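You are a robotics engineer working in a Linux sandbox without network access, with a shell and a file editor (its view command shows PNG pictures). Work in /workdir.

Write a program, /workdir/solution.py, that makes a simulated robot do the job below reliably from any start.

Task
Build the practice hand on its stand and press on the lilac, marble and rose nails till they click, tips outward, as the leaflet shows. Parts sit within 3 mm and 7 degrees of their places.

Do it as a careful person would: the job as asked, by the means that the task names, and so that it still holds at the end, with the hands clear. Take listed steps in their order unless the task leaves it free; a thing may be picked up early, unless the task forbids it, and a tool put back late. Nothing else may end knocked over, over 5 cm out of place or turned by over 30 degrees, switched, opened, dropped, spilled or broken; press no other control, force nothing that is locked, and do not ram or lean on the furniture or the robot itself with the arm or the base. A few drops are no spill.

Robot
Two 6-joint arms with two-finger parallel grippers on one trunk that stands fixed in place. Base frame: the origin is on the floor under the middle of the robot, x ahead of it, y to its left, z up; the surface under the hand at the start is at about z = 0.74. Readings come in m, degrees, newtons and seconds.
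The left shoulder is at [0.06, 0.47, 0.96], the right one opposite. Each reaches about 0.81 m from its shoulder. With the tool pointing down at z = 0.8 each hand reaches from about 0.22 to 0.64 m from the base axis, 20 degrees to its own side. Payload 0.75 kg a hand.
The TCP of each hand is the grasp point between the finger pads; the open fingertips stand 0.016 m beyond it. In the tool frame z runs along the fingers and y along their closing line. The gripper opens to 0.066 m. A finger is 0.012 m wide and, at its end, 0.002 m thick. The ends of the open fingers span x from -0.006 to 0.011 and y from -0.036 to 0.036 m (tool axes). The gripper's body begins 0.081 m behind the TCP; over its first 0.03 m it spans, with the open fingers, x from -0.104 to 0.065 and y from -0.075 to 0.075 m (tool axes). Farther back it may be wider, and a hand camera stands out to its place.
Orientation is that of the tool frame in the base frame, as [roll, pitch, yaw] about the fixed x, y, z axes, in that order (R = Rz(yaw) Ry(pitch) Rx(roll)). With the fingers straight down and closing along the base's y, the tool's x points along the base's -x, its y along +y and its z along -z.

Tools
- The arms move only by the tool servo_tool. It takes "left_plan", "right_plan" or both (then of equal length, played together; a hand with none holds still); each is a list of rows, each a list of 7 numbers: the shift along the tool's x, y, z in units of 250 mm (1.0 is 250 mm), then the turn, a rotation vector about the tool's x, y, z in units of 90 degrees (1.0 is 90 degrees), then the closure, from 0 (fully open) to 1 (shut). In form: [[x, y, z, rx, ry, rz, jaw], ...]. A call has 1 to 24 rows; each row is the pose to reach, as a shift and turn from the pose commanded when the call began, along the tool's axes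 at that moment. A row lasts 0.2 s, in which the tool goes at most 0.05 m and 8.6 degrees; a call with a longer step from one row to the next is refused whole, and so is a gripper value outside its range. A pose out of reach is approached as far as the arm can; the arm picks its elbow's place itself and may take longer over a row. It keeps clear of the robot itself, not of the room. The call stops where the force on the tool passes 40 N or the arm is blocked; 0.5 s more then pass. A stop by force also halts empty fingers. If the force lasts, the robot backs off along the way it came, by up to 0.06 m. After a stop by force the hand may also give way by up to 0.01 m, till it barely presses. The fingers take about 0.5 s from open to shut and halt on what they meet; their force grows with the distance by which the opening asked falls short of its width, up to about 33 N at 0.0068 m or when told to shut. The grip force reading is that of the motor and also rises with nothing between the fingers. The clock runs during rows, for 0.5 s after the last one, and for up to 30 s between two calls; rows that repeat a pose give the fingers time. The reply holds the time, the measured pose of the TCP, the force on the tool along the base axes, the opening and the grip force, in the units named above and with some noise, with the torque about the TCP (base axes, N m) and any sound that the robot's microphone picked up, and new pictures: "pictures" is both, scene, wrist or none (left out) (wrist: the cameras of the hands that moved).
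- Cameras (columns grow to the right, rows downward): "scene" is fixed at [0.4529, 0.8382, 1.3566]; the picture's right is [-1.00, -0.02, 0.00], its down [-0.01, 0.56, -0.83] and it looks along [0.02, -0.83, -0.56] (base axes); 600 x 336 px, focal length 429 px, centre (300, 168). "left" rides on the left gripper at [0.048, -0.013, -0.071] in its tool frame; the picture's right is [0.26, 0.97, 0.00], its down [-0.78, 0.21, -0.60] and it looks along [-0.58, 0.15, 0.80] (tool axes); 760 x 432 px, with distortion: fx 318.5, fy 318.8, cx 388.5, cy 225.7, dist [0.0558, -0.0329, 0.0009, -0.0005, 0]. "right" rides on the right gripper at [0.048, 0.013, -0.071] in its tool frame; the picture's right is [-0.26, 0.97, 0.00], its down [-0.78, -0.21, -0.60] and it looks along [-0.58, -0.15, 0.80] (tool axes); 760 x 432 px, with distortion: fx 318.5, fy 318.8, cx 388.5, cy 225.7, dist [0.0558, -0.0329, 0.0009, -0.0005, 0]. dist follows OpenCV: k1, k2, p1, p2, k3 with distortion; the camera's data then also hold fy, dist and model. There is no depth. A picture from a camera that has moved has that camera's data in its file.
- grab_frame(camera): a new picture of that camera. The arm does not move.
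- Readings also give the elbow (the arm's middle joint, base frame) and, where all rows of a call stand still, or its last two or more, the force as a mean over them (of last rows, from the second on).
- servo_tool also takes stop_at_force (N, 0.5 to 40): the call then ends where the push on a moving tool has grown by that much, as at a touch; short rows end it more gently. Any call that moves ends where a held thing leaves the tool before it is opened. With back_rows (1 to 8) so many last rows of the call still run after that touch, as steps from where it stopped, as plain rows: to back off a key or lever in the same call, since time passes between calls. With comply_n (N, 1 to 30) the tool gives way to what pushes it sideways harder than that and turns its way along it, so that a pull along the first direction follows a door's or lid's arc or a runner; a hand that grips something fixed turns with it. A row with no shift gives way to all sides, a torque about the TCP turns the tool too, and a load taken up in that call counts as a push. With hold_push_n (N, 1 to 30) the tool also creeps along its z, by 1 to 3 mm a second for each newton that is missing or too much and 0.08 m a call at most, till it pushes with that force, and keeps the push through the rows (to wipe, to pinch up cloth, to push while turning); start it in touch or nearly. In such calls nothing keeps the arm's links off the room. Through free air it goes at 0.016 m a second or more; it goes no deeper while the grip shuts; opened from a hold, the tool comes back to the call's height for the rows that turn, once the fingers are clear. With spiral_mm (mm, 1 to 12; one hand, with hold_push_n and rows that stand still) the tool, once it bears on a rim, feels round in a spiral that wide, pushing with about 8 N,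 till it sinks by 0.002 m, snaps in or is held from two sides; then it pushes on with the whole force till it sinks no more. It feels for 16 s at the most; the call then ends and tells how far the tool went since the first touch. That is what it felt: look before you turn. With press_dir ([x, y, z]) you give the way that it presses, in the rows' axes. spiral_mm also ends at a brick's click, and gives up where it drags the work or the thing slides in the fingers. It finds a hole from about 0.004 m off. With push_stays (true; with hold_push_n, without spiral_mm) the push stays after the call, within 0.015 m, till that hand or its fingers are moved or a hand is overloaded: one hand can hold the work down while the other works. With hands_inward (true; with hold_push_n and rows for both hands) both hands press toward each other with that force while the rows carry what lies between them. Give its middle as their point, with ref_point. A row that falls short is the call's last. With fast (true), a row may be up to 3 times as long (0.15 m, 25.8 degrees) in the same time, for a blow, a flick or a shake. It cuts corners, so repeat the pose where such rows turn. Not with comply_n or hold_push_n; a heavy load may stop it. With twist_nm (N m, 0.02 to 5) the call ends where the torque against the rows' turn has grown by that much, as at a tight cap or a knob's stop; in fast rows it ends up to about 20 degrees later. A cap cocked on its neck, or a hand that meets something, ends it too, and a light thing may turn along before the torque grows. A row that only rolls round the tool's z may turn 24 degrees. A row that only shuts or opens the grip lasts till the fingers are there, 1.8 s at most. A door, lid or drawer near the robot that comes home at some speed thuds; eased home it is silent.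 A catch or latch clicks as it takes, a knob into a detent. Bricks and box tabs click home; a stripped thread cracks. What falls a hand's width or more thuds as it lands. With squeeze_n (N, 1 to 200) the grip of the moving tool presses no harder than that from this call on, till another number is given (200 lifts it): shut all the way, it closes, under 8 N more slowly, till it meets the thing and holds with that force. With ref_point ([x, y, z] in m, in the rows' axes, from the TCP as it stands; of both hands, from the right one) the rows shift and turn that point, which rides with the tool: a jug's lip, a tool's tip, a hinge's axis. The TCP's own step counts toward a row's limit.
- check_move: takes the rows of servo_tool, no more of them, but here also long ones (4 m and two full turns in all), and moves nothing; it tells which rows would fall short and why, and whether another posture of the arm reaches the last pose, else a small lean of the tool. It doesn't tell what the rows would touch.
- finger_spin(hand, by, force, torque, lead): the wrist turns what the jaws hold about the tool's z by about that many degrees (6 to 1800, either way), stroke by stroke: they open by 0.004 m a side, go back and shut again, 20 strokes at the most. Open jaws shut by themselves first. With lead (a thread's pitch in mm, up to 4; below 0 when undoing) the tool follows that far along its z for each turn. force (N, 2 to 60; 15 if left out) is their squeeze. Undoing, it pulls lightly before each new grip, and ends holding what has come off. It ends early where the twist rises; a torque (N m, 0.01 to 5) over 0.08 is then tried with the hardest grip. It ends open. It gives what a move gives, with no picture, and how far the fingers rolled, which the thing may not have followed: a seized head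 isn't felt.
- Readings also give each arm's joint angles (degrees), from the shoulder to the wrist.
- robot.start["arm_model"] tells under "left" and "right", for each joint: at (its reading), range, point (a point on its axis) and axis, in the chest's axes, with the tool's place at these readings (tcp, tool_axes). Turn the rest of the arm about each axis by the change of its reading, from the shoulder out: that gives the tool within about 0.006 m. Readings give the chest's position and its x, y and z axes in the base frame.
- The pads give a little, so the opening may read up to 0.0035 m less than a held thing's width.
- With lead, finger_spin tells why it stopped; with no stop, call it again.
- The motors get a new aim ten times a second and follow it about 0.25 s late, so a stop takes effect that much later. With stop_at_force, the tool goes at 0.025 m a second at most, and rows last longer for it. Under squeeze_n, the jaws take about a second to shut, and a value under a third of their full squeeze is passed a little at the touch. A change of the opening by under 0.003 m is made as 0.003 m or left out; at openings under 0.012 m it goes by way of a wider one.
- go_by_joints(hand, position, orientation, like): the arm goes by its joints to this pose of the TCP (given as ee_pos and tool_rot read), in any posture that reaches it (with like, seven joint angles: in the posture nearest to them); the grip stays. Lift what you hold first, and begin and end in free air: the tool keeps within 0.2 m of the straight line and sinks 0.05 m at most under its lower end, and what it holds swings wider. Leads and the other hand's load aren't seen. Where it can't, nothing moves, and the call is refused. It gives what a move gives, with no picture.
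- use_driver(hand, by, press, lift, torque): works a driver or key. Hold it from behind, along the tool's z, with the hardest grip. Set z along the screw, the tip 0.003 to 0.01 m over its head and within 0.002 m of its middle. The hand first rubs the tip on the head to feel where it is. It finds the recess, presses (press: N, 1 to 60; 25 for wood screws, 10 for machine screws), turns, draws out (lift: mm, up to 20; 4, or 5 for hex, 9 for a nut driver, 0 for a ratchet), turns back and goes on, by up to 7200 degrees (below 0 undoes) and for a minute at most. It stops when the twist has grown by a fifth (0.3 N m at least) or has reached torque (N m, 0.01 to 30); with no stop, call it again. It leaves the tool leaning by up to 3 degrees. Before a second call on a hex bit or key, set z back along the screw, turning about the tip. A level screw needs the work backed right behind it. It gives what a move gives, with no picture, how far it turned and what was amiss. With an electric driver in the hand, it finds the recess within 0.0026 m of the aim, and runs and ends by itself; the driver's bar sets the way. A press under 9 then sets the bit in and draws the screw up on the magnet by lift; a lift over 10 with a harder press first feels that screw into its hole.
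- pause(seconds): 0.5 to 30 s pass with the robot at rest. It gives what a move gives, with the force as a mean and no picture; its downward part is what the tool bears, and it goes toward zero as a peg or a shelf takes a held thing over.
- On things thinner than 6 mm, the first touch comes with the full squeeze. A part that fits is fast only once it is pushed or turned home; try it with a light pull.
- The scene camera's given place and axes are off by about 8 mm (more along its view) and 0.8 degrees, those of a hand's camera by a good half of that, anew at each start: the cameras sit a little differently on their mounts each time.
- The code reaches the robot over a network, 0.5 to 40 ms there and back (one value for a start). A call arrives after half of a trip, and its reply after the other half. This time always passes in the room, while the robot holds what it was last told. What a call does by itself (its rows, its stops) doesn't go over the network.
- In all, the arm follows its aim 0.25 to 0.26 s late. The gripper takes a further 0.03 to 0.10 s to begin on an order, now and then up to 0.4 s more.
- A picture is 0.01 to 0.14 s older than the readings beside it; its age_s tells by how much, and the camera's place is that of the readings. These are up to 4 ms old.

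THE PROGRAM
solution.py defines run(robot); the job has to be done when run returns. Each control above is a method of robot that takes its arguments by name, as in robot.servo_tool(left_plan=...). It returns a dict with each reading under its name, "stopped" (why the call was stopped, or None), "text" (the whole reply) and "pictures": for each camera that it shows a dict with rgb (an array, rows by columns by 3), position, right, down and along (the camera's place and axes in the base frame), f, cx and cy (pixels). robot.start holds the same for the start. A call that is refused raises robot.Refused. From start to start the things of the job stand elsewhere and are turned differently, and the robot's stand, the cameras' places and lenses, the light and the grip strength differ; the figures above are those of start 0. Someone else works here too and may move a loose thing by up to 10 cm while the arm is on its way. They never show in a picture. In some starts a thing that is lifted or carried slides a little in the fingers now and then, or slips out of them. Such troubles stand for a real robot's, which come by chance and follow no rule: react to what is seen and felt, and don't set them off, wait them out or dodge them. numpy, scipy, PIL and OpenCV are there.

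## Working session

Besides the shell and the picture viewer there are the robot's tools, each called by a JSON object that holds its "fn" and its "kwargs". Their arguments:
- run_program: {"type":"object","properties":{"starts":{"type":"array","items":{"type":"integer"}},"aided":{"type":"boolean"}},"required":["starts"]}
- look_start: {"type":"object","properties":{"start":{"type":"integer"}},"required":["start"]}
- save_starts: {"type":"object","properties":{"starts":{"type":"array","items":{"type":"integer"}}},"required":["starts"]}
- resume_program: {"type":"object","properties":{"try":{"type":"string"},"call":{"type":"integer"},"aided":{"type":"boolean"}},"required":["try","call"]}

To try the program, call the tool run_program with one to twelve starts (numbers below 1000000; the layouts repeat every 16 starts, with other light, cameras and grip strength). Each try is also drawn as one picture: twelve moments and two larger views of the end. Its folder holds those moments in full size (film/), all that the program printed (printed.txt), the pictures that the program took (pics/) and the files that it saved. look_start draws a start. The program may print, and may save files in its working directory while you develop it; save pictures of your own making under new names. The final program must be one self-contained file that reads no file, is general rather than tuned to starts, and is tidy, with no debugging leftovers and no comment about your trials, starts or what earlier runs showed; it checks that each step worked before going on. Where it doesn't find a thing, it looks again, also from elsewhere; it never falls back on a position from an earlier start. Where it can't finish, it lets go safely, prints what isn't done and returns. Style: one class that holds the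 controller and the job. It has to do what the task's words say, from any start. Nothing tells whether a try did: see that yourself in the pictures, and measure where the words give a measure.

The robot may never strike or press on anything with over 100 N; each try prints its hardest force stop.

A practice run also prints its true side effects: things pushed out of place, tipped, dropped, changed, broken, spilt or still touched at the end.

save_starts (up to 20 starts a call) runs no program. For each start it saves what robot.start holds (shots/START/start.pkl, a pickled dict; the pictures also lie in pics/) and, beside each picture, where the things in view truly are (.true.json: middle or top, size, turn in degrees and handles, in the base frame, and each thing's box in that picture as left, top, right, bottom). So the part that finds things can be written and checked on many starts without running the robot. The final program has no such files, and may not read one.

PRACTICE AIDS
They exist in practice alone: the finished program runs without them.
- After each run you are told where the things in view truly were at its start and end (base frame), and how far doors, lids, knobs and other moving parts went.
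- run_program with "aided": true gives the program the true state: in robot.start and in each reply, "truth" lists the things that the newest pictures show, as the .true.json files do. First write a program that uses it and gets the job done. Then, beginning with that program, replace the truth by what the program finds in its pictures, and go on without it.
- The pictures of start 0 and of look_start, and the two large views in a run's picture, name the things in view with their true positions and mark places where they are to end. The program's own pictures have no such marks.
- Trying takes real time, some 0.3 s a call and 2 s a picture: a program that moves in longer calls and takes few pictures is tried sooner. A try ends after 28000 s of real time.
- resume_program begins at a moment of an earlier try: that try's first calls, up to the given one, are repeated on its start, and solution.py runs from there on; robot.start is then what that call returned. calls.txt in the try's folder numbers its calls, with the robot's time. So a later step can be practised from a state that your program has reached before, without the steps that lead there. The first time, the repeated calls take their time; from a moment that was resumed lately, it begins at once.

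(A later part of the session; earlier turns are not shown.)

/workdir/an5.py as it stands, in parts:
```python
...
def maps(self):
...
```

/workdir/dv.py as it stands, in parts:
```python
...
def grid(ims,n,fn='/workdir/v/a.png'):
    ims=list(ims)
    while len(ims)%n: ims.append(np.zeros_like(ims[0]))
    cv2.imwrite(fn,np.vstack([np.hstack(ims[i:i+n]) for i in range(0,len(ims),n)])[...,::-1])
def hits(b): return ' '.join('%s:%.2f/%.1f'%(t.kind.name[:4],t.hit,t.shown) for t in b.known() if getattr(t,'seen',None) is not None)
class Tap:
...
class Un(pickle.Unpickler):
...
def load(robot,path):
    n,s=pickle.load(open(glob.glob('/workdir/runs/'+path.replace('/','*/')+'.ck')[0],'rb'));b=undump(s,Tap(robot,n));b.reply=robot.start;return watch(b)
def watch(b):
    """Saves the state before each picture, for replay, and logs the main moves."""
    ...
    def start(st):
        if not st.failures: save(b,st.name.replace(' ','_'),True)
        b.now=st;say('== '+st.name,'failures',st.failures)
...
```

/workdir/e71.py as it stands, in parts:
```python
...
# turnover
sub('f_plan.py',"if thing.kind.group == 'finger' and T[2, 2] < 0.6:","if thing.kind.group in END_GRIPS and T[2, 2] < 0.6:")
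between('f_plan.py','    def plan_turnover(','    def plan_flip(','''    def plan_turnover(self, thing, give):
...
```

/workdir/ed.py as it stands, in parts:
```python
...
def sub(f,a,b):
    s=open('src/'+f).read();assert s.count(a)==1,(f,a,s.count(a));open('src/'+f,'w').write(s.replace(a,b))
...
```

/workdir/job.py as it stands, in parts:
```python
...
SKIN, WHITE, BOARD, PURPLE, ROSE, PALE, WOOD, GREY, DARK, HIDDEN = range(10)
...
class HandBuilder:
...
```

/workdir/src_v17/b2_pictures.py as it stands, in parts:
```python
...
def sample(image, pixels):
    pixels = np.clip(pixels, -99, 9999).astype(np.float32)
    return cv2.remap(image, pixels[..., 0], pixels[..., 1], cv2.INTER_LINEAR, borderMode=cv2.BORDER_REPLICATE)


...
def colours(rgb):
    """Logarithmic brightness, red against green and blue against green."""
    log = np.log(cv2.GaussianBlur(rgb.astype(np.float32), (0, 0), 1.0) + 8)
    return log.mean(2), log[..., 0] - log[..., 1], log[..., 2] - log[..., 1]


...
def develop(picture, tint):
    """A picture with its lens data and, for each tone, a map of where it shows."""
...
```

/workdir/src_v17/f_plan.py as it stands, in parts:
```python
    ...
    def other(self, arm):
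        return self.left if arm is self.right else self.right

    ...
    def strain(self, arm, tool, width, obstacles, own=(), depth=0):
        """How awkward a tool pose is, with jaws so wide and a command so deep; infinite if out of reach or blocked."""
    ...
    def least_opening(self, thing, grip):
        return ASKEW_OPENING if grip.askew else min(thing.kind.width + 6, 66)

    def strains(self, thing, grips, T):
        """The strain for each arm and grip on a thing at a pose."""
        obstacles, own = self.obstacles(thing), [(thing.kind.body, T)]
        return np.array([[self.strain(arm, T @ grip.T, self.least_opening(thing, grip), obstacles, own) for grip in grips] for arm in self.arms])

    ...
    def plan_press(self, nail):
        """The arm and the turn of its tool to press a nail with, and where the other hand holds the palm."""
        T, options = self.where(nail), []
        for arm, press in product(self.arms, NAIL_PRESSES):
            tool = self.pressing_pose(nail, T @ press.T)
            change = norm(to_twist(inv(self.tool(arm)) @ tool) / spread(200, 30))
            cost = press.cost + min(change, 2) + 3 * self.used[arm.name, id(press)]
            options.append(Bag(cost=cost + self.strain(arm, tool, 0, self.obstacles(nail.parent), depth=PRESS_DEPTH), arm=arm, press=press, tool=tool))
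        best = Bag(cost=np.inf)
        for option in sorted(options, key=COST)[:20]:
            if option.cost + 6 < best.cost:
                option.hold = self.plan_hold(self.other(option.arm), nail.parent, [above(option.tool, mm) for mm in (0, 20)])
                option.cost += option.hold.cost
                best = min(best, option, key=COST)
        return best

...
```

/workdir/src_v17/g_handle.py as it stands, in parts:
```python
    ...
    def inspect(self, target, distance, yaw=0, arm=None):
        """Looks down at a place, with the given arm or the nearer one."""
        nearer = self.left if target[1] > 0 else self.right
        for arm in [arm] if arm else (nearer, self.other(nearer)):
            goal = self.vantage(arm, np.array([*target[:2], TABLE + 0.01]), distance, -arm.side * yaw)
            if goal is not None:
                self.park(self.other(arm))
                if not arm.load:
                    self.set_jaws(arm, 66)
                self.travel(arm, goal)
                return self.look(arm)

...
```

```bash
cd /workdir && sed -n 20,225p src/b2_pictures.py; cat dv.py; cat lg.py; grep -n "^STAND\b\|^STAND =" -B16 -A4 src/b3_kinds.py; cat runs/105_start262/pics/051_left.json
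```

```text
    pixels = np.clip(pixels, -99, 9999).astype(np.float32)
    return cv2.remap(image, pixels[..., 0], pixels[..., 1], cv2.INTER_LINEAR, borderMode=cv2.BORDER_REPLICATE)


def in_frame(view, pixels, margin=3):
    return np.all((pixels > margin) & (pixels < np.array(view.rgb.shape[1::-1]) - 1 - margin), axis=-1)


def colours(rgb):
    """Logarithmic brightness, red against green and blue against green."""
    log = np.log(cv2.GaussianBlur(rgb.astype(np.float32), (0, 0), 1.0) + 8)
    return log.mean(2), log[..., 0] - log[..., 1], log[..., 2] - log[..., 1]


def camera_tint(rgb):
    """The camera's colour cast, judged by the wooden table top, which is the yellowest thing in sight."""
    light, u, v = colours(rgb)
    lit = (light > min(4.3, np.median(light))) & (rgb.max(2) < 245)
    wood = lit & (v < np.percentile(v[lit], 8) + 0.09)
    return np.median(u[wood]) - 0.19, np.median(v[wood]) + 0.235


def develop(picture, tint):
    """A picture with its lens data and, for each tone, a map of where it shows."""
    light, u, v = colours(picture['rgb'])
    u, v = u - tint[0], v - tint[1]
    rgb = cv2.GaussianBlur(picture['rgb'].astype(np.float32), (0, 0), 0.7)
    warm = expit((0.07 - v + u) / 0.025)
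    warm_in_blue_light = np.maximum(warm, expit((u + 0.5 * v - 0.035) / 0.015))
    glare = np.clip((rgb[..., 0] - 246) / 6, 0, 1)
    skin = expit((u + 1.05 * v - 0.02) / 0.02) * expit((u - 0.14) / 0.02) * expit(-v / 0.03) * expit((light - 3.7) / 0.12)
    maps = {
        # where red is overexposed, skin looks like wood
        SKIN: np.maximum(skin, 0.45 * glare * expit((-0.1 - v) / 0.02)),
        WHITE: expit((v + 0.10) / 0.025) * expit((0.15 - u) / 0.025) * warm * expit((light - 4.45) / 0.12),
        BOARD: expit((v - u - 0.07) / 0.03) * expit((0.03 - u) / 0.02),
        PURPLE: expit((u + v - 0.26) / 0.06) * expit((v - 0.5 * u - 0.02) / 0.04) * expit((u - 0.06) / 0.03),
        ROSE: expit((u + v - 0.42) / 0.06) * expit((u - v - 0.2) / 0.04),
        PALE: np.clip((0.35 - np.hypot(1.4 * u, v)) / 0.2, 0, 1) * warm_in_blue_light * expit((light - 4.0) / 0.15),
        WOOD: np.maximum(np.abs(u - 0.19) < 0.07, glare) * (np.abs(v + 0.235) < 0.11) * (light > 4.3),
    }
    # in tinted shade, a tone still stands out from its surroundings in some grade, where it is plausible at all
    grades = {SKIN: (u, skin), PALE: (0.7 * (v - u), maps[PALE]),
              WHITE: (np.clip(v, -0.3, 0.02) * warm, expit((v + 0.17) / 0.02) * expit((light - 4.6) / 0.1))}
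    return Bag(rgb=rgb, maps=maps, grades=grades, glare=glare,
               focal=np.array([picture['f'], picture.get('fy', picture['f'])]),
               centre=np.array([picture['cx'], picture['cy']]), dist=np.asarray(picture.get('dist', np.zeros(5))))


def outline(view, body, T, scene, gap=3.0):
    """Visible outline points of a body at T in the camera frame, and how a twist of it moves them in the picture."""
    eye = inv(T)[:3, 3]
    facing = np.einsum('efk,ek->ef', body.normals, eye - body.edges[:, 0]) > 0
    rim = (facing[:, 0] != facing[:, 1]) & (body.tones[body.owner] != HIDDEN)
    ends, owner = body.edges[rim], body.owner[rim]
    seen = apply(T, ends)
    length = norm(np.diff(seen[..., :2] / np.maximum(seen[..., 2:], 0.03), axis=1)[:, 0], axis=1) * view.focal[0]
    total = np.r_[0, np.cumsum(np.minimum(length, 1500))]
    at = np.arange(gap / 2, total[-1], gap)
    e = np.searchsorted(total, at, side='right') - 1
    along = ends[e, 1] - ends[e, 0]
    points = ends[e, 0] + along * ((at - total[e]) / np.diff(total)[e])[:, None]
    out = np.cross(along, points - eye)
    out *= (np.sign(np.sum(out * (points - body.middles[owner[e]]), 1)) / norm(out, axis=1))[:, None]
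    rays, tone = apply(T, points + 0.25 * MM * out), body.tones[owner[e]]
    pixels = project(view, apply(T, points))
    keep = np.isinf(first_met([(body, T)], rays)[0])
    whole = max(keep.sum(), 1)
    depth, behind = first_met(scene, rays)
    blends = (behind == tone) | (behind == HIDDEN) | (tone == PALE) & np.isin(behind, (WHITE, GREY))
    keep = in_frame(view, pixels) & (rays[:, 2] > 0.02) & ~blends & ((depth - 1) * norm(rays, axis=1) > -1.5 * MM)
    points, along, rays, pixels, tone = (a[keep] for a in (points, along, rays, pixels, tone))
    moves = np.stack([project(view, apply(T, points + 1e-6 * axis)) - pixels for axis in np.eye(3)], 2) / 1e-6
    tangent = np.einsum('nik,nk->ni', moves, along)
    normal = tangent[:, ::-1] * [1, -1] / np.maximum(norm(tangent, axis=1), 1e-9)[:, None]
    normal *= np.sign(np.sum(normal * (project(view, rays) - pixels), 1))[:, None]
    moves = np.concatenate([moves, np.cross(points[:, None], moves)], 2)
    return Bag(points=points, pixels=pixels, normal=normal, tone=tone, shown=len(points) / whole,
               moves=moves, J=np.einsum('nik,ni->nk', moves, normal))


def shape_noise(rim):
    """How a model's errors and a picture's blur shift neighbouring outline points alike (square pixels)."""
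    scale = norm(rim.J[:, :3], axis=1) * SHAPE_ERROR
    return np.outer(scale, scale) * np.exp(-0.5 * cdist(rim.points, rim.points, 'sqeuclidean') / 0.012 ** 2) + 0.25 ** 2


def find_edges(view, rim, reach):
    """For each outline point the edges met along its normal: offsets in pixels and how well each fits its tone."""
    steps = np.arange(-reach - 4, reach + 5)
    line = rim.pixels[:, None] + steps[None, :, None] * rim.normal[:, None]
    side = rim.normal[:, None, ::-1] * [1.3, -1.3]
    rgb = (sample(view.rgb, line - side) + sample(view.rgb, line) + sample(view.rgb, line + side)) / 3
    n = len(steps)

    def window(a, start):
        return sum(a[:, 4 + k:n - 4 + k] for k in range(start, start + 3)) / 3

    def sides(image, rows):
        values = sample(image, line[rows])
        return (window(values, -4) + window(values, -3)) / 2, (window(values, 1) + window(values, 2)) / 2

    fit, unclear = np.zeros((2, len(line), n - 8))
    light = np.log(rgb.mean(2) + 8)
    darker = window(light, 1) - window(light, -3)
    for tone in np.unique(rim.tone):
        rows = rim.tone == tone
        if tone in view.maps:
            (inside, outside), glare = sides(view.maps[tone], rows), sides(view.glare, rows)
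            fit[rows] = np.clip(1.4 * (inside - outside), 0, 1) ** 2
            if tone != WHITE:
                unclear[rows] = np.maximum(inside, glare[0]) * np.maximum(glare[0], glare[1] * outside / 0.45).clip(0, 1)
            if tone in view.grades:
                grade, plausible = (sides(image, rows) for image in view.grades[tone])
                fit[rows] = np.maximum(fit[rows], plausible[0] * np.clip((grade[0] - grade[1]) / 0.16, 0, 1) ** 2)
        elif tone == DARK:
            fit[rows] = np.clip(darker[rows] / 0.5, 0, 1) ** 2 * expit((window(light[rows], 1) - 4.25) / 0.06)
        else:
            fit[rows] = np.clip(darker[rows] / 0.15, 0, 1) ** 2
    change = rgb[:, 2:] - rgb[:, :-2]
    hue = np.outer(rim.tone == SKIN, (4, -8, 4)) + np.outer(rim.tone == PALE, (3, 0, -3))
    slope = np.hypot(norm(change, axis=2), np.einsum('nsk,nk->ns', change, hue))
    before, peak, after = slope[:, 2:-4], slope[:, 3:-3], slope[:, 4:-2]
    offset = steps[4:-4] + np.clip(0.5 * (before - after) / np.minimum(before - 2 * peak + after, -1e-6), -0.5, 0.5)
    strongest = cv2.dilate(peak, np.ones((1, 7), np.uint8))
    fit = np.maximum(fit, 0.6 * unclear * np.clip((peak - 4) / 10, 0, 1))
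    fit *= (peak >= before) & (peak > after) & in_frame(view, line[:, 4:-4], 2)
    return offset, fit * (peak / np.maximum(strongest, 1e-6)) ** 2 * peak / (peak + 8)


def nearest_edge(offset, fit, expected, width):
    """The offset of the edge near where it is expected, and a weight from 0 to 1 for there being one."""
    weight = fit * np.exp(-0.5 * ((offset - expected[:, None]) / width) ** 2)
    total = weight.sum(1)
    return (weight * offset).sum(1) / np.maximum(total, 1e-9), total / (total + 0.12)


def search(view, bodies, covers, doubt):
    """Samples twists of the bodies widely for those at which their outlines best enclose their tones."""
    rims = [outline(view, body, T, bodies + covers, 6) for body, T in bodies]
    variances, axes = np.linalg.eigh(doubt)
    root = axes * np.sqrt(np.maximum(variances, 0))
    moves = np.vstack([rim.moves @ root[6 * k:6 * k + 6] for k, rim in enumerate(rims)])
    main = np.linalg.eigh(np.einsum('nik,nil->kl', moves, moves))[1][:, -6:]
    pixels, normal, tones = (np.concatenate([getattr(rim, name) for rim in rims]) for name in ('pixels', 'normal', 'tone'))
    maps = {tone: cv2.GaussianBlur(view.maps[tone], (0, 0), 2) for tone in set(tones) & set(view.maps)}
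    if not maps:
        return np.zeros((len(bodies), 6))
    dice = np.random.default_rng(0)
    draws = dice.normal(0, 1.5, (4000, 6))
    for _ in range(5):
        at = pixels + np.einsum('nik,dk->dni', moves @ main, draws, optimize=True)
        contrast = sum((sample(member, (at - 4 * normal)[:, tones == tone]) - sample(member, (at + 4 * normal)[:, tones == tone])).sum(1)
                       for tone, member in maps.items())
        best = draws[np.argsort(0.003 * np.sum(draws ** 2, 1) - contrast / len(tones))[:30]]
        draws = np.vstack([best, dice.choice(best, 800) + dice.multivariate_normal(np.zeros(6), 0.25 * np.cov(best.T), 800)])
    return (root @ main @ best[0]).reshape(-1, 6)


def align(view, bodies, covers, doubt, widely=False):
    """Fits (body, pose) pairs, whose twists have the joint covariance doubt, to the edges in a picture."""
    count = len(bodies)
    twists, reach = (search(view, bodies, covers, doubt), np.full(count, 10)) if widely else (np.zeros((count, 6)), None)
    for _ in range(6):
        placed = [(body, T @ from_twist(twist)) for (body, T), twist in zip(bodies, twists)]
        rims = [outline(view, body, T, placed + covers) for body, T in placed]
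        if reach is None:
            blocks = [doubt[6 * k:6 * k + 6, 6 * k:6 * k + 6] for k in range(count)]
            reach = np.array([np.sqrt(np.max(np.sum(rim.J @ block * rim.J, 1), initial=0)) for rim, block in zip(rims, blocks)])
            reach = np.clip(2 * reach + 2, 5, 40)
        edges = [find_edges(view, rim, int(far)) if len(rim.J) else None for rim, far in zip(rims, reach)]
        start, noises = twists.copy(), [shape_noise(rim) for rim in rims]
        for share in (0.5, 0.35, 0.25, 0.18):
            H, pull, hits = np.zeros((6 * count, 6 * count)), np.zeros((count, 6)), np.zeros(count)
            for k, rim in enumerate(rims):
                if edges[k]:
                    width = max(reach[k] * share, 0.9)
                    offset, weight = nearest_edge(*edges[k], rim.J @ (twists[k] - start[k]), width)
                    weighted = solve(noises[k] + np.diag((1.5 * width) ** 2 / (weight + 1e-6)), rim.J).T
                    H[6 * k:6 * k + 6, 6 * k:6 * k + 6] = weighted @ rim.J
                    pull[k], hits[k] = weighted @ (offset + rim.J @ start[k]), weight.mean()
            twists = (doubt @ solve(np.eye(6 * count) + H @ doubt, pull.ravel())).reshape(-1, 6)
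        if reach.max() <= 4:
            break
        reach = np.maximum(reach * 0.5, 4)
    score = np.average(hits, weights=[len(rim.J) ** 0.5 + 1e-6 for rim in rims])
    return Bag(twists=twists, H=H, pull=pull.ravel(), hits=hits, rims=rims, score=score)


def stencil(body, tone, yaw, grid, cells):
    """A body seen from above on a grid: +1 where it has the tone, and as much below 0 in a band around that."""
    mask = np.zeros((2 * cells + 1,) * 2, np.uint8)
    for corners in (c for c, own in zip(body.corners, body.tones) if own == tone):
        hull = cv2.convexHull((apply(spin('z', yaw), corners - body.centre)[:, :2] / grid + cells).astype(np.float32))
        cv2.fillConvexPoly(mask, np.round(hull * 8).astype(np.int32), 1, shift=3)
    mask = cv2.erode(mask, np.ones((2, 2), np.uint8)) if mask.sum() > 60 else mask
    band = cv2.dilate(mask, np.ones((9, 9), np.uint8)) - cv2.dilate(mask, np.ones((3, 3), np.uint8))
    return (mask / mask.sum() - band / band.sum()).astype(np.float32)


def candidates(view, camera, scene, kind, most, leaflet, glaring):
    """Poses on the table at which a picture looks like a thing of this kind, leaving out what the scene explains.

    With glaring, all that is overexposed passes for its colour.
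    """
    body, grid = kind.body, kind.grid * MM
"""Dev helpers on top of job.py"""
import os;os.environ.setdefault('OPENBLAS_NUM_THREADS','1')
import sys,pickle,time,glob,json,re
sys.path.insert(0,'/workdir')
from job import *
import job
np.set_printoptions(precision=1,suppress=True,linewidth=170)
MD=np.array([1000]*3+[57.3]*3)
NAMES={'stand':'hand stand','cradle bar':'purple cradle bar','palm':'practice palm','long finger':'long practice finger','medium finger':'medium practice finger','short finger':'short practice finger','thumb':'practice thumb'}
def truth_of(s):
    T={}
    for f in glob.glob(f'/workdir/shots/{s%16}/pics/*.true.json'):
        for t in json.load(open(f))['things']: T[t['name']+str(t['centre'])]=t
    return list(T.values())
def compare(b,truth):
    o=[]
    for t in b.things:
        if t.T is None: o.append(t.kind.name+' LOST');continue
        T=b.where(t);c=apply(T,t.kind.body.centre);c_=[x for x in truth if x['name']==NAMES.get(t.kind.name,t.kind.name)]
        if not c_: continue
        x=min(c_,key=lambda x:norm(c-x['centre']));d=(c-x['centre'])*1e3;per=180 if t.kind.group=='board' else 360
        o.append('%s %.0f,%.0f,%.0f|%.0f|t%.0f/%d'%(t.kind.name[:6],*d,(heading(T)-x['yaw']+per/2)%per-per/2,np.degrees(np.arccos(T[2,2])),x['tilt']))
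    return '  '.join(o)
def overlay(b,view,sc=1,crop=None,gap=2.5,tag=''):
    cam=b.trace_camera(view.arm)[0];scene=b.scene(cam,b.known())
    im=np.clip(view.rgb,0,255).astype(np.uint8);x0,y0,x1,y1=crop or (0,0,760,432)
    im=cv2.warpAffine(im,np.array([[1/sc,0,x0+.5/sc-.5],[0,1/sc,y0+.5/sc-.5]]),(int((x1-x0)*sc),int((y1-y0)*sc)),flags=cv2.INTER_CUBIC|cv2.WARP_INVERSE_MAP)
    jaws=b.jaws_in(cam,JAWS,[view.arm])
    for k,(body,T) in enumerate(scene[4:]+jaws):
        n=len(scene)-4;r=outline(view,body,T,scene if k<n else jaws,gap/min(sc,1.5)*1.3)
        col=(0,255,255) if k>=n else (0,255,0) if getattr(b.known()[k],'seen',None) is not False else (255,0,0)
        for q in np.round((r.pixels-[x0,y0]+.5)*sc-.5).astype(int):
            if 0<=q[0]<im.shape[1] and 0<=q[1]<im.shape[0]: im[q[1]:q[1]+1+(sc>2),q[0]:q[0]+1+(sc>2)]=col
    im=np.ascontiguousarray(im[::-1,::-1]);cv2.putText(im,tag,(3,12),0,.45,(255,255,0),1,cv2.LINE_AA);return im
def grid(ims,n,fn='/workdir/v/a.png'):
    ims=list(ims)
    while len(ims)%n: ims.append(np.zeros_like(ims[0]))
    cv2.imwrite(fn,np.vstack([np.hstack(ims[i:i+n]) for i in range(0,len(ims),n)])[...,::-1])
def hits(b): return ' '.join('%s:%.2f/%.1f'%(t.kind.name[:4],t.hit,t.shown) for t in b.known() if getattr(t,'seen',None) is not None)
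class Tap:
    limit=1800
    """Counts calls, keeps pictures."""
    def __init__(s,robot,n=0): s.r=robot;s.start=robot.start;s.Refused=robot.Refused;s.n=n;s.say=print
    def __getattr__(s,name):
        f=getattr(s.r,name)
        def g(**k):
            s.n+=1
            if s.n>s.limit: raise SystemExit('call limit')
            r=f(**k);extra=[l for l in r['text'].split('\n') if not re.match(r'(t:|(left|right)_[a-z_ ]+:|(left|right) joints allow|chest|truth|picture|stops so far: \d+, the hardest at \d+ N$|taken)',l)]
            if extra: getattr(s,'say')('   >>',' | '.join(extra)[:200])
            return r
        return g
import io,traceback
SHARED=list({id(k):k for k in KINDS}.values())+list(FITS.values())
class Pk(pickle.Pickler):
    def persistent_id(s,o): return next((i for i,k in enumerate(SHARED) if k is o),None) if isinstance(o,Bag) else None
class Un(pickle.Unpickler):
    def persistent_load(s,i): return SHARED[i] if i<len(SHARED) else None
def dump(b):
    f=io.BytesIO();Pk(f).dump({k:v for k,v in b.__dict__.items() if k not in('robot','reply') and not callable(v)});return f.getvalue()
def undump(s,robot=None):
    b=HandBuilder.__new__(HandBuilder);b.__dict__.update(Un(io.BytesIO(s)).load());b.robot=robot;b.__dict__.setdefault('used',Counter())
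    for name,kind,on,seat in STEPS: b.steps[name].seat=seat
    return b
def save(b,name,quiet=False):
    pickle.dump((b.robot.n,dump(b)),open(name+'.ck','wb'))
    if not quiet: print('checkpoint',name,b.robot.n)
def load(robot,path):
    n,s=pickle.load(open(glob.glob('/workdir/runs/'+path.replace('/','*/')+'.ck')[0],'rb'));b=undump(s,Tap(robot,n));b.reply=robot.start;return watch(b)
def watch(b):
    """Saves the state before each picture, for replay, and logs the main moves."""
    snap=b.snap
    def snap2(arm):
        v=snap(arm);v.n=b.robot.n;p=dict(b.reply['pictures'][arm.name]);p['rgb']=cv2.imencode('.png',p['rgb'])[1];pickle.dump((dump(b),arm.name,p,b.reply.get('truth')),open('s%04d.pkl'%v.n,'wb'));return v
    b.snap=snap2;log=open('log.txt','w');t0=time.time()
    def say(*a): print('%4d %4.0fs'%(b.robot.n,time.time()-t0),*a,file=log,flush=True)
    b.say=b.robot.say=say
    send=b.send;calls=open('forces.pkl','wb')
    def send2(arm,aims,**k):
        a0,q0=arm.aim,arm.q
        try: return send(arm,aims,**k)
        finally:
            r=b.reply;pickle.dump(dict(n=b.robot.n,arm=arm.name,a0=a0,q0=q0,aims=aims,q=arm.q,f=r[arm.name+'_ft_force'],t=r[arm.name+'_torque'],w=arm.width,tool=b.tool(arm),stopped=r['stopped'],who=[f.name for f in traceback.extract_stack() if f.filename.endswith('job.py')]),calls);calls.flush()
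    b.send=send2
    def wrap(name,before=None,after=None):
        f=getattr(b,name)
        def g(*a,**k):
            if before: before(*a,**k)
            try: r=f(*a,**k)
            except Setback as e:
                if not hasattr(e,'told'): e.told=1;say('  !! in',name,e)
                raise
            if after: after(r,*a,**k)
            return r
        setattr(b,name,g)
    def mis():
        st=getattr(b,'now',None);t=st and next((a.load for a in b.arms if a.load),st.thing)
        return ' | off %s'%b.misfit(b.steps[st.name],t) if t and t.T is not None and b.stand.T is not None and st.on and t.kind is st.kind and norm(b.misfit(st,t)[:3])<60 else ''
    def start(st):
        if not st.failures: save(b,st.name.replace(' ','_'),True)
        b.now=st;say('== '+st.name,'failures',st.failures)
    wrap('install',start,lambda r,st:say('== DONE',st.name,b.misfit(st,st.thing)))
    wrap('look',after=lambda r,arm:say('  look',arm.name[0],hits(b),mis()))
    wrap('grasp',lambda t,p:say('grasp',t.kind.name,p.arm.name,'cost %.0f'%getattr(p,'cost',0),'lean %.0f'%np.degrees(np.arccos(-(b.where(t)@p.hold)[2,2])),'at',b.where(t)[:3,3]*1e3,'relay' if getattr(p,'put',None) is not None else ''),lambda r,t,p:say('  width',p.arm.width,tw(p.hold@t.T)))
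    wrap('put_down',lambda a,T:say('put_down',(T@TIP)[:3,3]*1e3))
    wrap('align',after=lambda r,*a:say('  aligned',mis()))
    wrap('press',after=lambda r,arm,g,p,f:say('  press',arm.name[0],(apply(b.tool(arm),p)-apply(g,p))*1e3,np.array(b.reply[arm.name+'_ft_force'])))
    for n in('recover','review','hold_palm','let_go','set_aside','present','press_on','pass_over'): wrap(n,lambda *a,n=n,**k:say(n))
    wrap('slide_in',lambda st,a:st.failures or save(b,st.name.replace(' ','_')+'_held',True));wrap('lay_on',lambda st,a:st.failures or save(b,st.name.replace(' ','_')+'_held',True))
    wrap('identify',lambda t:say('identify',t.kind.name),lambda r,t:say('  is',t.kind.name,t.T is not None));wrap('check',lambda *a:say('== check'),lambda r,*a:[say('   ',st.name,st.done and b.misfit(st,st.thing)) for st in b.work()]);wrap('fetch');wrap('best_stand_shift',after=lambda r:say('shift',r*1e3))
    wrap('survey',after=lambda r:(save(b,'survey',True),say('edge %.3f'%b.table_edge,compare(b,truth_of(int(os.getcwd().split('start')[1]))))))
    return b
import os
def replay(path):
    s,h,p,tr=pickle.load(open(path,'rb'));b=undump(s);arm=getattr(b,h)
    if p['rgb'].ndim<3: p['rgb']=cv2.imdecode(p['rgb'],1)
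    v=develop(p,arm.tint);v.arm=arm;v.truth=tr;return b,v
def tw(T): return to_twist(T)*MD
def sd(b,A): return np.sqrt(np.diag(A@b.doubt@A.T))*MD
def get(b,kind,k=0): return [t for t in b.things if t.kind is kind][k]
def forces(run):
    f=open(glob.glob('/workdir/runs/'+run+'*')[0]+'/forces.pkl','rb');o=[]
    while True:
        try: o.append(Bag(**pickle.load(f)))
        except Exception: return o
def from_picture(robot,run,n):
    """State at a picture of an earlier run."""
    s,h,p,tr=pickle.load(open(glob.glob('/workdir/runs/%s*'%run)[0]+'/s%04d.pkl'%n,'rb'));b=undump(s,Tap(robot,n));b.reply=robot.start;return watch(b)
def told(b,*names):
    tr=b.reply.get('truth') or []
    return ' '.join('%s %s y%.0f t%.0f;'%(t['name'][:6],np.array(t['centre'])*1e3,t['yaw'],t['tilt']) for t in tr if any(n in t['name'] for n in names))
_undump=undump
def undump(s,robot=None):
    b=_undump(s,robot)
    if 'fixtures' not in b.__dict__: b.fixtures=[(x,np.eye(4)) for x in b.boards]
    return b

_undump2=undump
def undump(s,robot=None):
    b=_undump2(s,robot)
    for t in b.things:
        if not hasattr(t,'trust'): t.trust=t.best_hit
    return b
import sys,glob,re
# lg.py RUN [start] [from] [to] : brief log;  'all' shows looks in full
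a=[x for x in sys.argv[1:] if x not in('all','mid')];full='all' in sys.argv;mid='mid' in sys.argv
for d in sorted(glob.glob('/workdir/runs/%s*'%a[0])):
    print('#####',d.split('/')[-1]);lo,hi=(int(a[1]),int(a[2])) if len(a)>2 else (0,99999)
    last=None
    for l in open(d+'/log.txt'):
        l=l.rstrip()
        try: n=int(l[:4])
        except: continue
        if not lo<=n<=hi: continue
        if 'out of reach, appr' in l:
            if last is not None and n-last<45: last=n;continue
            last=n;l=l[:11]+'>> '+l.split('>>')[1].split()[0]+' '+l.split('(row')[1][:80]
        if full: print(l[:260])
        elif mid:
            if '  press ' not in l: print(re.sub(r'look (.) .*?( \| off|$)',r'look \1\2',l)[:150])
        elif re.search(r'!!|>>|shift|set_aside|SLIDE|NUDGE|pass_over',l) and 'heard: snap' not in l: print(l[:130])
    if len(a)<3:
        L=open(d+'/log.txt').read().splitlines();print(L[-1][:60]);print(open(d+'/printed.txt').read().splitlines()[-1][:150])
10-    return Bag(name=name, body=body, tones=tones, grid=grid, yaw_step=yaw_step, likeness=likeness, lies=lies, doubt=doubt,
11-               variants=[turned(body, turn) for turn in variants], **more)
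12-
13-
14-def finger_kind(name, length, half_width, half_height):
15-    return kind_of(name, finger_shape(length, half_width, half_height), ((SKIN, 0.75), (PALE, 0.25)), 2, 6, 0.45,
16-                   half_height + np.array([3, 0, 6]), spread((8, 8, 4), (6, 6, 6)),
17-                   [spin('y', roll) for roll in (90, -90, 180)], group='finger', length=length, width=2 * half_width + 0.5)
18-
19-
20-def nail_kind(name, tone):
21-    return kind_of(name, nail_shape(tone), ((tone, 1),), 1.5, 15, 0.55, [18, 0, 6], spread((6, 6, 9), (4, 4, 12)),
22-                   [spin('z', 180)], group='nail', width=14.2)
23-
24-
25-FLAT = spread((12, 12, 0.2), (0.1, 0.1, 5))
26:STAND = kind_of('stand', stand_shape(), ((WHITE, 1),), 4, 5, 0.4, [0], FLAT, [spin('z', a) for a in (90, 180, 270)], group='stand', width=36)
27-CRADLE = kind_of('cradle bar', cradle_shape(), ((PURPLE, 1),), 3, 5, 0.5, [4, 0, 6], spread((8, 8, 4), (7, 5, 6)),
28-                 [spin('z', 180)], group='cradle', width=23.5)
29-PALM = kind_of('palm', palm_shape(), ((SKIN, 1),), 3, 10, 0.5, [5, 0, 6], spread((8, 8, 3), (3, 3, 9)),
30-               [spin('z', a) for a in range(30, 360, 30)], group='palm', width=53.5)
{"position": [0.3439, 0.0473, 0.9569], "right": [0.193, 0.9796, -0.0566], "down": [0.6884, -0.0942, 0.7193], "along": [0.6992, -0.1778, -0.6924], "f": 318.5, "cx": 388.5, "cy": 225.7, "fy": 318.8, "dist": [0.0558, -0.0329, 0.0009, -0.0005, 0], "model": "radial", "age_s": 0.04}
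```

```bash
cd /workdir && python - <<'E'
import cv2,numpy as np
ims=[]
for n in ('047','051','054','059'):
    im=cv2.imread(f'runs/105_start262/pics/{n}_left.png')[::-1,::-1].astype(np.float32)
    ims.append(np.uint8(np.clip(255-(255-im)*4,0,255)))
cv2.imwrite('v/a.png',cv2.resize(np.vstack([np.hstack(ims[:2]),np.hstack(ims[2:])]),None,fx=.8,fy=.8,interpolation=cv2.INTER_AREA))
E
sed -n 135,215p src/g_handle.py
```

```text
        if thing.T is not None and thing.parent is None and thing is not self.stand and thing.shown > 0.8:
            self.reconsider(view, thing)
        self.confirm(thing, expected)
        height = next((mm for mm in (22, 30, 38) if self.room(apply(over(mm), jaw_points(66)), self.obstacles()) > 6), 46)
        self.move(arm, over(38 if aloft else height), 10)
        self.look(arm)
        self.confirm(thing, expected)
        self.set_jaws(arm, ASKEW_OPENING if plan.grip.askew else self.opening(over(0), thing))
        self.settle(arm, over(height - 6), within=(1, 1, 1.5 if aloft else 3))
        if self.lies_flat(thing):
            # the pads have to rest on the surface to get low enough
            self.move(arm, over(5), 5)
            self.look(arm)
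            self.confirm(thing, expected)
            self.settle(arm, over(4), TIP[:3, 3], (0.8, 0.8, 0.8), tries=6)
            self.bear_down(arm, over(0), 7)
            touch = self.tool(arm)[2, 3]
            self.relax(arm)
            if self.tool(arm)[2, 3] > touch + 0.8 * MM:
                self.bear_down(arm, over(0), 4)
        else:
            lift = self.lift_over_boards(over(0), arm.width + 8)
            self.move(arm, over(lift + 2), 5)
            if self.settle(arm, over(lift), TIP[:3, 3], (0.8, 0.8, 0.7), tries=6) and lift:
                self.move(arm, above(self.tool(arm), 1), 3)

    def lift_over_boards(self, tool, width):
        """How much higher (mm) the jaws have to stay not to bear on a board, which they would flick away as they slide off its edge."""
        boards = [(body, T) for body, T in self.fixtures if body is not POST]
        pads = apply(tool @ shift(z=PAD_BEYOND_TIP), jaw_points(width))
        return next((mm for mm in np.arange(0, 4, 0.5) if self.room(pads + (0, 0, mm * MM), boards) > -0.5), 4)

    def lies_flat(self, thing):
        return thing.kind.group == 'nail' and self.middle(thing)[2] < TABLE + 0.016

    def hemmed_in(self, thing):
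        """Whether a nail lies on the table close to something, from where it can well be pushed into the open."""
        points = apply(self.where(thing), thing.kind.body.points)
        return (thing.kind.group == 'nail' and points[:, 2].min() < TABLE + 3 * MM
                and self.room(points, self.obstacles(thing)) < 12 and self.plan_push(thing).cost < 20)

    def on_post(self, thing):
        return thing.kind.group == 'nail' and thing.parent is None and 0.016 < self.middle(thing)[2] - TABLE < 0.026

    def grasp(self, thing, plan):
        """Takes hold of a thing on the table or in the other hand."""
        arm, aloft = plan.arm, self.other(plan.arm).load is thing
        if not aloft:
            self.park(self.other(arm))
        self.used[arm.name, id(plan.grip)] += 1
        self.reach_for(thing, plan, aloft)
        self.set_jaws(arm, 0)
        if not (arm.width > 4 and (plan.grip.askew or thing is self.stand or abs(arm.width + 1 - thing.kind.width) < 3 + thing.kind.width / 15)):
            self.set_jaws(arm, arm.width + 25)
            if self.lies_flat(thing):
                self.lose(thing)
            raise Setback(f'the jaws did not close on the {thing.kind.name} as they should')
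        if thing.kind.group == 'nail':
            # its sloping flanks would shoot it out of a hard grip
            self.slacken(arm, NAIL_SQUEEZE)
        if self.on_post(thing):
            self.fixtures.append((POST, self.where(thing)))
        self.hand_over(thing, arm)
        arm.load, pads = thing, inv(thing.T) @ TIP
        self.loosen(thing, spread((0.7, 2, 0.7), (4, 1.5, 4)), pads)
        if not plan.grip.askew:
            # the pads centre a part and square it up
            A, noise = np.zeros((3, len(self.doubt))), np.diag([0.6 * MM, 1.5 * DEG, 1.5 * DEG]) ** 2
            A[:, thing.slots] = adjoint(inv(pads))[1::2]
            self.correct(A, inv(noise), solve(noise, to_twist(inv(plan.hold @ TIP) @ pads)[1::2]), 0)

    def draw_out(self, arm):
        """Draws a held nail or finger out sideways from under what would be in the way of lifting it."""
        T, thing, body = self.tool(arm), arm.load, arm.load.kind.body
        obstacles, work = self.obstacles(thing), self.family_shapes(self.stand)
        points = apply(T, np.vstack([apply(thing.T, np.vstack([body.points, body.edges.mean(1)])), jaw_points(arm.width)]))

        def cost(slide):
            way = [apply(at, points) for at in (shift(*slide / 2, 3), *(shift(*slide, mm) for mm in range(3, 40, 6)))]
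            rooms = [self.room(at, work) - 4 for at in way[1:]]
            if slide.any() or thing.kind.group == 'nail':
```

View /workdir/v/a.png

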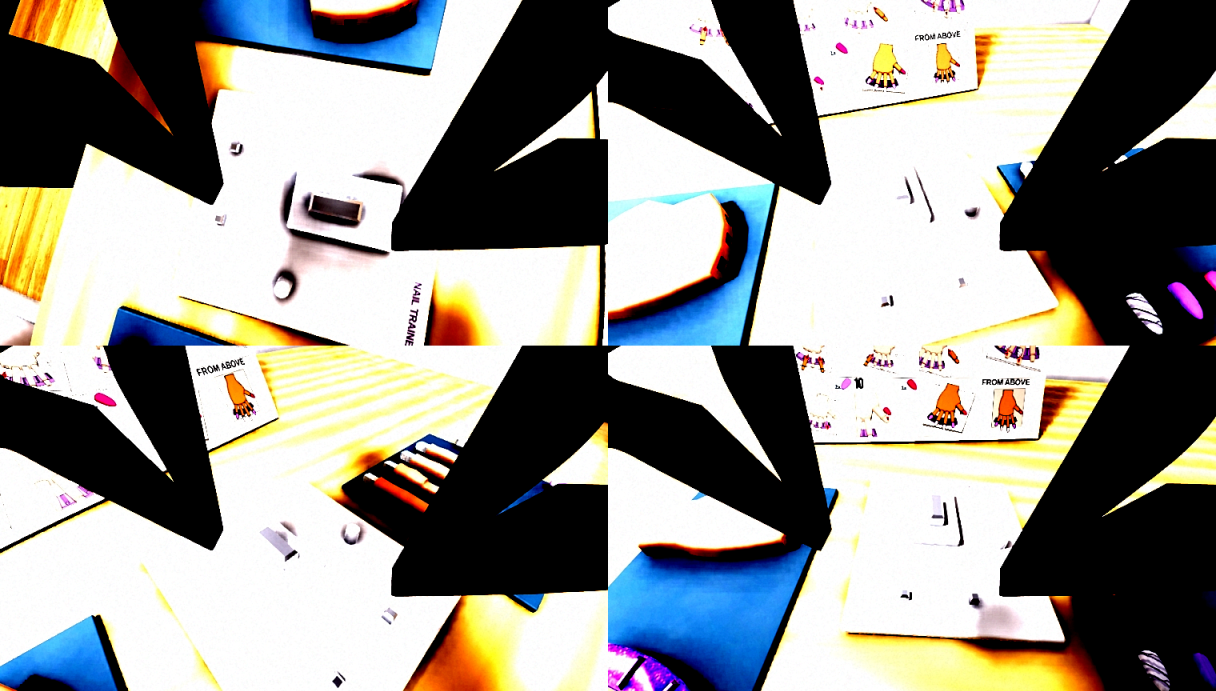

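```bash
cd /workdir && python - <<'E'
import glob,cv2,numpy as np,os
o=[]
for d in glob.glob('runs/*_start*'):
    if int(os.path.basename(d)[:3])<70: continue
    for side in('left','right'):
        f=d+'/pics/000_%s.png'%side
        if os.path.exists(f):
            im=cv2.imread(f,cv2.IMREAD_REDUCED_COLOR_2); o.append((round(float((im.min(2)>=250).mean()),3),d[5:],side))
print(len(o),sorted(o)[::-1][:8])
E
cat ed.py; grep -n "tint\|view.rgb\|RELAY_COST =" src/*.py | grep -v "^src/b2_pictures.py:\(3\|4\)"; cat devdrop.py | head -30; sed -n 1,12p src/b2_pictures.py
```

```text
120 [(0.54, '105_start262', 'left'), (0.052, '105_start262', 'right'), (0.051, '096_start206', 'right'), (0.047, '097_start208', 'right'), (0.026, '097_start213', 'right'), (0.026, '095_start187', 'right'), (0.016, '097_start211', 'right'), (0.013, '097_start212', 'right')]
import os;os.chdir('/workdir')
def sub(f,a,b):
    s=open('src/'+f).read();assert s.count(a)==1,(f,a,s.count(a));open('src/'+f,'w').write(s.replace(a,b))
def between(f,a,z,b):
    s=open('src/'+f).read();assert s.count(a)==1,(f,a,s.count(a));i=s.index(a);j=s.index(z,i+1) if z else len(s);open('src/'+f,'w').write(s[:i]+b+s[j:])
src/b2_pictures.py:25:    return np.all((pixels > margin) & (pixels < np.array(view.rgb.shape[1::-1]) - 1 - margin), axis=-1)
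src/b2_pictures.py:61:    # in tinted shade, a tone still stands out from its surroundings in some grade, where it is plausible at all
src/b2_pictures.py:112:    rgb = (sample(view.rgb, line - side) + sample(view.rgb, line) + sample(view.rgb, line + side)) / 3
src/b2_pictures.py:257:    return np.log(sample(view.rgb, project(view, apply(T, points * MM))) + 8).mean(2)
src/b2_pictures.py:282:    log = np.log(sample(view.rgb, pixels) + 8)
src/c_head.py:14:RELAY_COST = 8
src/d_arm.py:15:                   q=None, aim=None, jaw=0.0, push=0, load=None, tint=None)
src/e_see.py:108:        arm.tint = arm.tint or camera_tint(picture['rgb'])
src/e_see.py:109:        view = develop(picture, arm.tint)
import sys; sys.path.insert(0,'/workdir')
from dv import *
DROP={234:('little nail',15),239:('little nail',18),235:('index nail',15),227:('ring nail',16)}
def run(robot):
    b=watch(HandBuilder(Tap(robot)));drop=DROP.get(int(os.getcwd().split('start')[1]));let_go=b.let_go;done=[]
    def let_go2(arm,parent=None,rise=35):
        if drop and not done and parent is not None and b.now.name==drop[0]:
            done.append(1);b.say('FORCED DROP');T=arm.load.T.copy();off=b.seat_of(b.now)[:3,1]*-drop[1]*MM
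            b.move(arm,pose(off)@b.tool(arm),3);arm.load.T=inv(b.tool(arm))@pose(-off)@b.tool(arm)@T
        return let_go(arm,parent,rise)
    b.let_go=let_go2;b.run()
# ---------------------------------------------------------------- pictures

SHAPE_ERROR = 0.15 * MM


def project(view, points):
    """Pixels of points given in the camera frame; points out of sight fall far outside."""
    z = np.maximum(points[..., 2], 1e-4)
    x, y = points[..., 0] / z, points[..., 1] / z
    near = x * x + y * y < 2.5
    r = np.minimum(x * x + y * y, 2.5)
    k1, k2, p1, p2 = view.dist[:4]
```

```bash
cd /workdir && python - <<'E'
from ed import *
sub('b2_pictures.py','''def camera_tint(rgb):''','''def blank(rgb):
    """Where a picture is overexposed in all three colours."""
    return rgb.min(2) > 248


def spread_highlights(rgb):
    """Darkens an overexposed picture and draws apart its brightest levels."""
    return np.interp(rgb, (0, 228, 253, 255), (0, 183, 253, 255)).astype(np.float32)


def camera_tint(rgb):''')
sub('b2_pictures.py','''def develop(picture, tint):
    """A picture with its lens data and, for each tone, a map of where it shows."""
    light, u, v = colours(picture['rgb'])
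    u, v = u - tint[0], v - tint[1]
    rgb = cv2.GaussianBlur(picture['rgb'].astype(np.float32), (0, 0), 0.7)
''','''def develop(picture, tint, dazzled):
    """A picture with its lens data and, for each tone, a map of where it shows."""
    rgb = spread_highlights(picture['rgb']) if dazzled else picture['rgb']
    light, u, v = colours(rgb)
    u, v = u - tint[0], v - tint[1]
    rgb = cv2.GaussianBlur(rgb.astype(np.float32), (0, 0), 0.7)
''')
sub('b2_pictures.py','''grades=grades, glare=glare,
''','''grades=grades, glare=glare, blank=cv2.erode(np.float32(blank(rgb) & dazzled), np.ones((5, 5))),
''')
sub('b2_pictures.py','''                    pull[k], hits[k] = weighted @ (offset + rim.J @ start[k]), weight.mean()
''','''                    # no edge can be expected where the picture is blank
                    telling = max(1 - float(sample(view.blank, rim.pixels[None]).mean()), 0.35)
                    pull[k], hits[k] = weighted @ (offset + rim.J @ start[k]), weight.mean() / telling
''')
sub('e_see.py','''        arm.tint = arm.tint or camera_tint(picture['rgb'])
        view = develop(picture, arm.tint)
''','''        if arm.tint is None:
            arm.tint, arm.dazzled = camera_tint(picture['rgb']), bool(blank(picture['rgb']).mean() > 0.2)
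        view = develop(picture, arm.tint, arm.dazzled)
''')
sub('d_arm.py','load=None, tint=None)','load=None, tint=None, dazzled=False)')
sub('c_head.py','RELAY_COST = 8\n','RELAY_COST = 8\nGLARE_COST = 6\n')
sub('f_plan.py','''        return np.array([[self.strain(arm, T @ grip.T, self.least_opening(thing, grip), obstacles, own) for grip in grips] for arm in self.arms])''',
'''        return np.array([[self.strain(arm, T @ grip.T, self.least_opening(thing, grip), obstacles, own) + GLARE_COST * arm.dazzled
                          for grip in grips] for arm in self.arms])''')
sub('f_plan.py','''3 * self.used[arm.name, id(press)]''','''3 * self.used[arm.name, id(press)] + GLARE_COST * arm.dazzled''')
sub('g_handle.py','''with the given arm or the nearer one."""
        nearer = self.left if target[1] > 0 else self.right
        for arm in [arm] if arm else (nearer, self.other(nearer)):
''','''with the given arm or the nearer one, unless its camera is dazzled."""
        first = arm or (self.left if target[1] > 0 else self.right)
        arms = [arm] if arm and not arm.dazzled else (first, self.other(first))
        for arm in sorted(arms, key=lambda arm: arm.dazzled):
''')
E
sed -i 's/v=develop(p,arm.tint);/v=develop(p,arm.tint,getattr(arm,"dazzled",False));/' dv.py
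./build.sh && python - <<'E'
from dv import *
ims=[]
for n in('000','036','041','051','059'):
    rgb=cv2.imread(f'runs/105_start262/pics/{n}_left.png')[...,::-1].copy();j=json.load(open(f'runs/105_start262/pics/{n}_left.json'));j['rgb']=rgb
    if n=='000':
        t=camera_tint(rgb);print('%.3f %.3f'%t,'stretched %.3f %.3f'%camera_tint(spread_highlights(rgb)),'right %.3f %.3f'%camera_tint(cv2.imread('runs/105_start262/pics/000_right.png')[...,::-1]))
        print(rgb[400:420,20:60].mean((0,1)),rgb[400:420,700:740].mean((0,1)))
    v=develop(j,t,True)
    for a in(v.rgb,255*np.dstack([v.maps[SKIN],v.maps[WHITE],v.maps[BOARD]]),255*np.dstack([v.maps[WOOD],v.blank,v.maps[PURPLE]])):
        ims.append(cv2.resize(np.uint8(np.clip(a,0,255))[::-1,::-1],None,fx=.5,fy=.5,interpolation=cv2.INTER_AREA))
grid(ims,3)
E
```

```text
-0.128 0.205 stretched -0.120 0.189 right -0.079 0.046
[52.9 52.3 54.1] [254.8 254.8 254.8]
```

View /workdir/v/a.png

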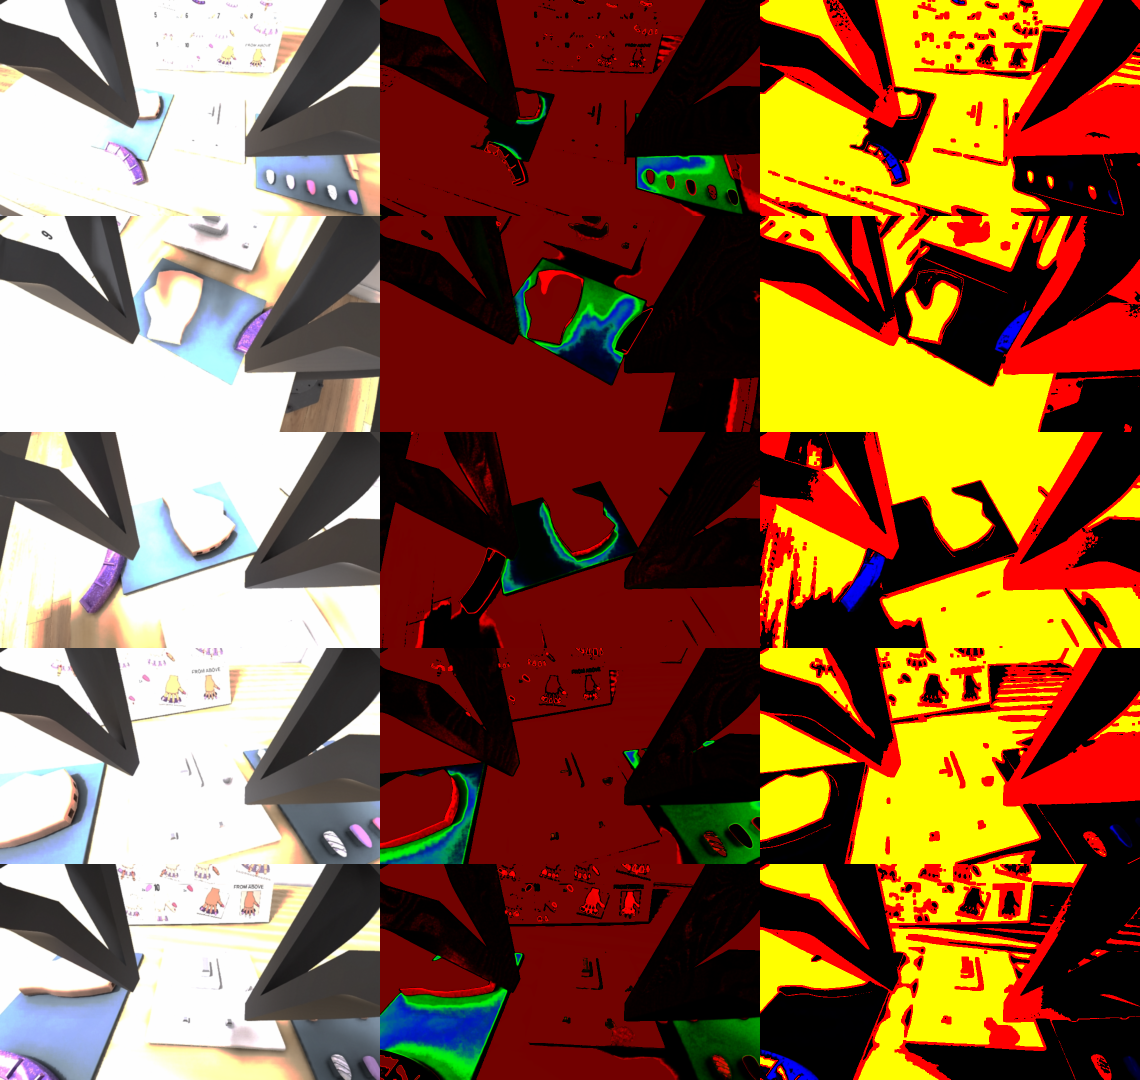

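```bash
cd /workdir && python - <<'E'
from dv import *
R=[];seen=set()
for d in glob.glob('runs/*_start*'):
    s=d.split('start')[1]
    if int(os.path.basename(d)[:3])<70 or s in seen: continue
    seen.add(s)
    for side in('left','right'):
        f=d+'/pics/000_%s.png'%side
        if os.path.exists(f):
            rgb=cv2.imread(f)[...,::-1];l,u,v=colours(rgb);dark=l<np.percentile(l,20)
            r=[*camera_tint(rgb),np.median(u[dark]),np.median(v[dark]),np.median(l)]
            if s=='262': print(side,np.round(r,3).tolist())
            else: R.append(r)
R=np.array(R);np.set_printoptions(precision=3)
print(len(R),R.mean(0),R.std(0));print('diff',(R[:,:2]-R[:,2:4]).mean(0),(R[:,:2]-R[:,2:4]).std(0))
for k in(0,1): print(np.polyfit(R[:,2+k],R[:,k],1),np.std(R[:,k]-np.polyval(np.polyfit(R[:,2+k],R[:,k],1),R[:,2+k])))
E
```

```text
left [-0.12800000607967377, 0.20499999821186066, 0.04399999976158142, 0.0010000000474974513, 5.568999767303467]
right [-0.07900000363588333, 0.04600000008940697, 0.006000000052154064, 0.01899999938905239, 5.190000057220459]
108 [-0.027  0.007  0.076 -0.037  4.896] [0.037 0.039 0.041 0.036 0.094]
diff [-0.103  0.043] [0.014 0.022]
[ 0.837 -0.09 ] 0.012757803294632305
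[0.887 0.039] 0.02117578625187444
```

```bash
cd /workdir && python - <<'E'
from ed import *
sub('b2_pictures.py','''def camera_tint(rgb):
    """The camera's colour cast, judged by the wooden table top, which is the yellowest thing in sight."""
    light, u, v = colours(rgb)
''','''def camera_tint(rgb, dazzled):
    """The camera's colour cast, judged by the wooden table top, which is the yellowest thing in sight, or else by the dark jaws."""
    light, u, v = colours(rgb)
    if dazzled:
        jaws = light < np.percentile(light, 20)
        return np.median(u[jaws]) - 0.1, np.median(v[jaws]) + 0.04
''')
sub('e_see.py','''            arm.tint, arm.dazzled = camera_tint(picture['rgb']), bool(blank(picture['rgb']).mean() > 0.2)
''','''            arm.dazzled = bool(blank(picture['rgb']).mean() > 0.2)
            arm.tint = camera_tint(picture['rgb'], arm.dazzled)
''')
E
./build.sh && cat > solution.py <<'E'
import sys; sys.path.insert(0,'/workdir')
from dv import *
def run(robot):
    t=Tap(robot);t.limit=190
    b=watch(HandBuilder(t))
    try: b.run()
    except SystemExit: pass
E
```

```text
(no output)
```

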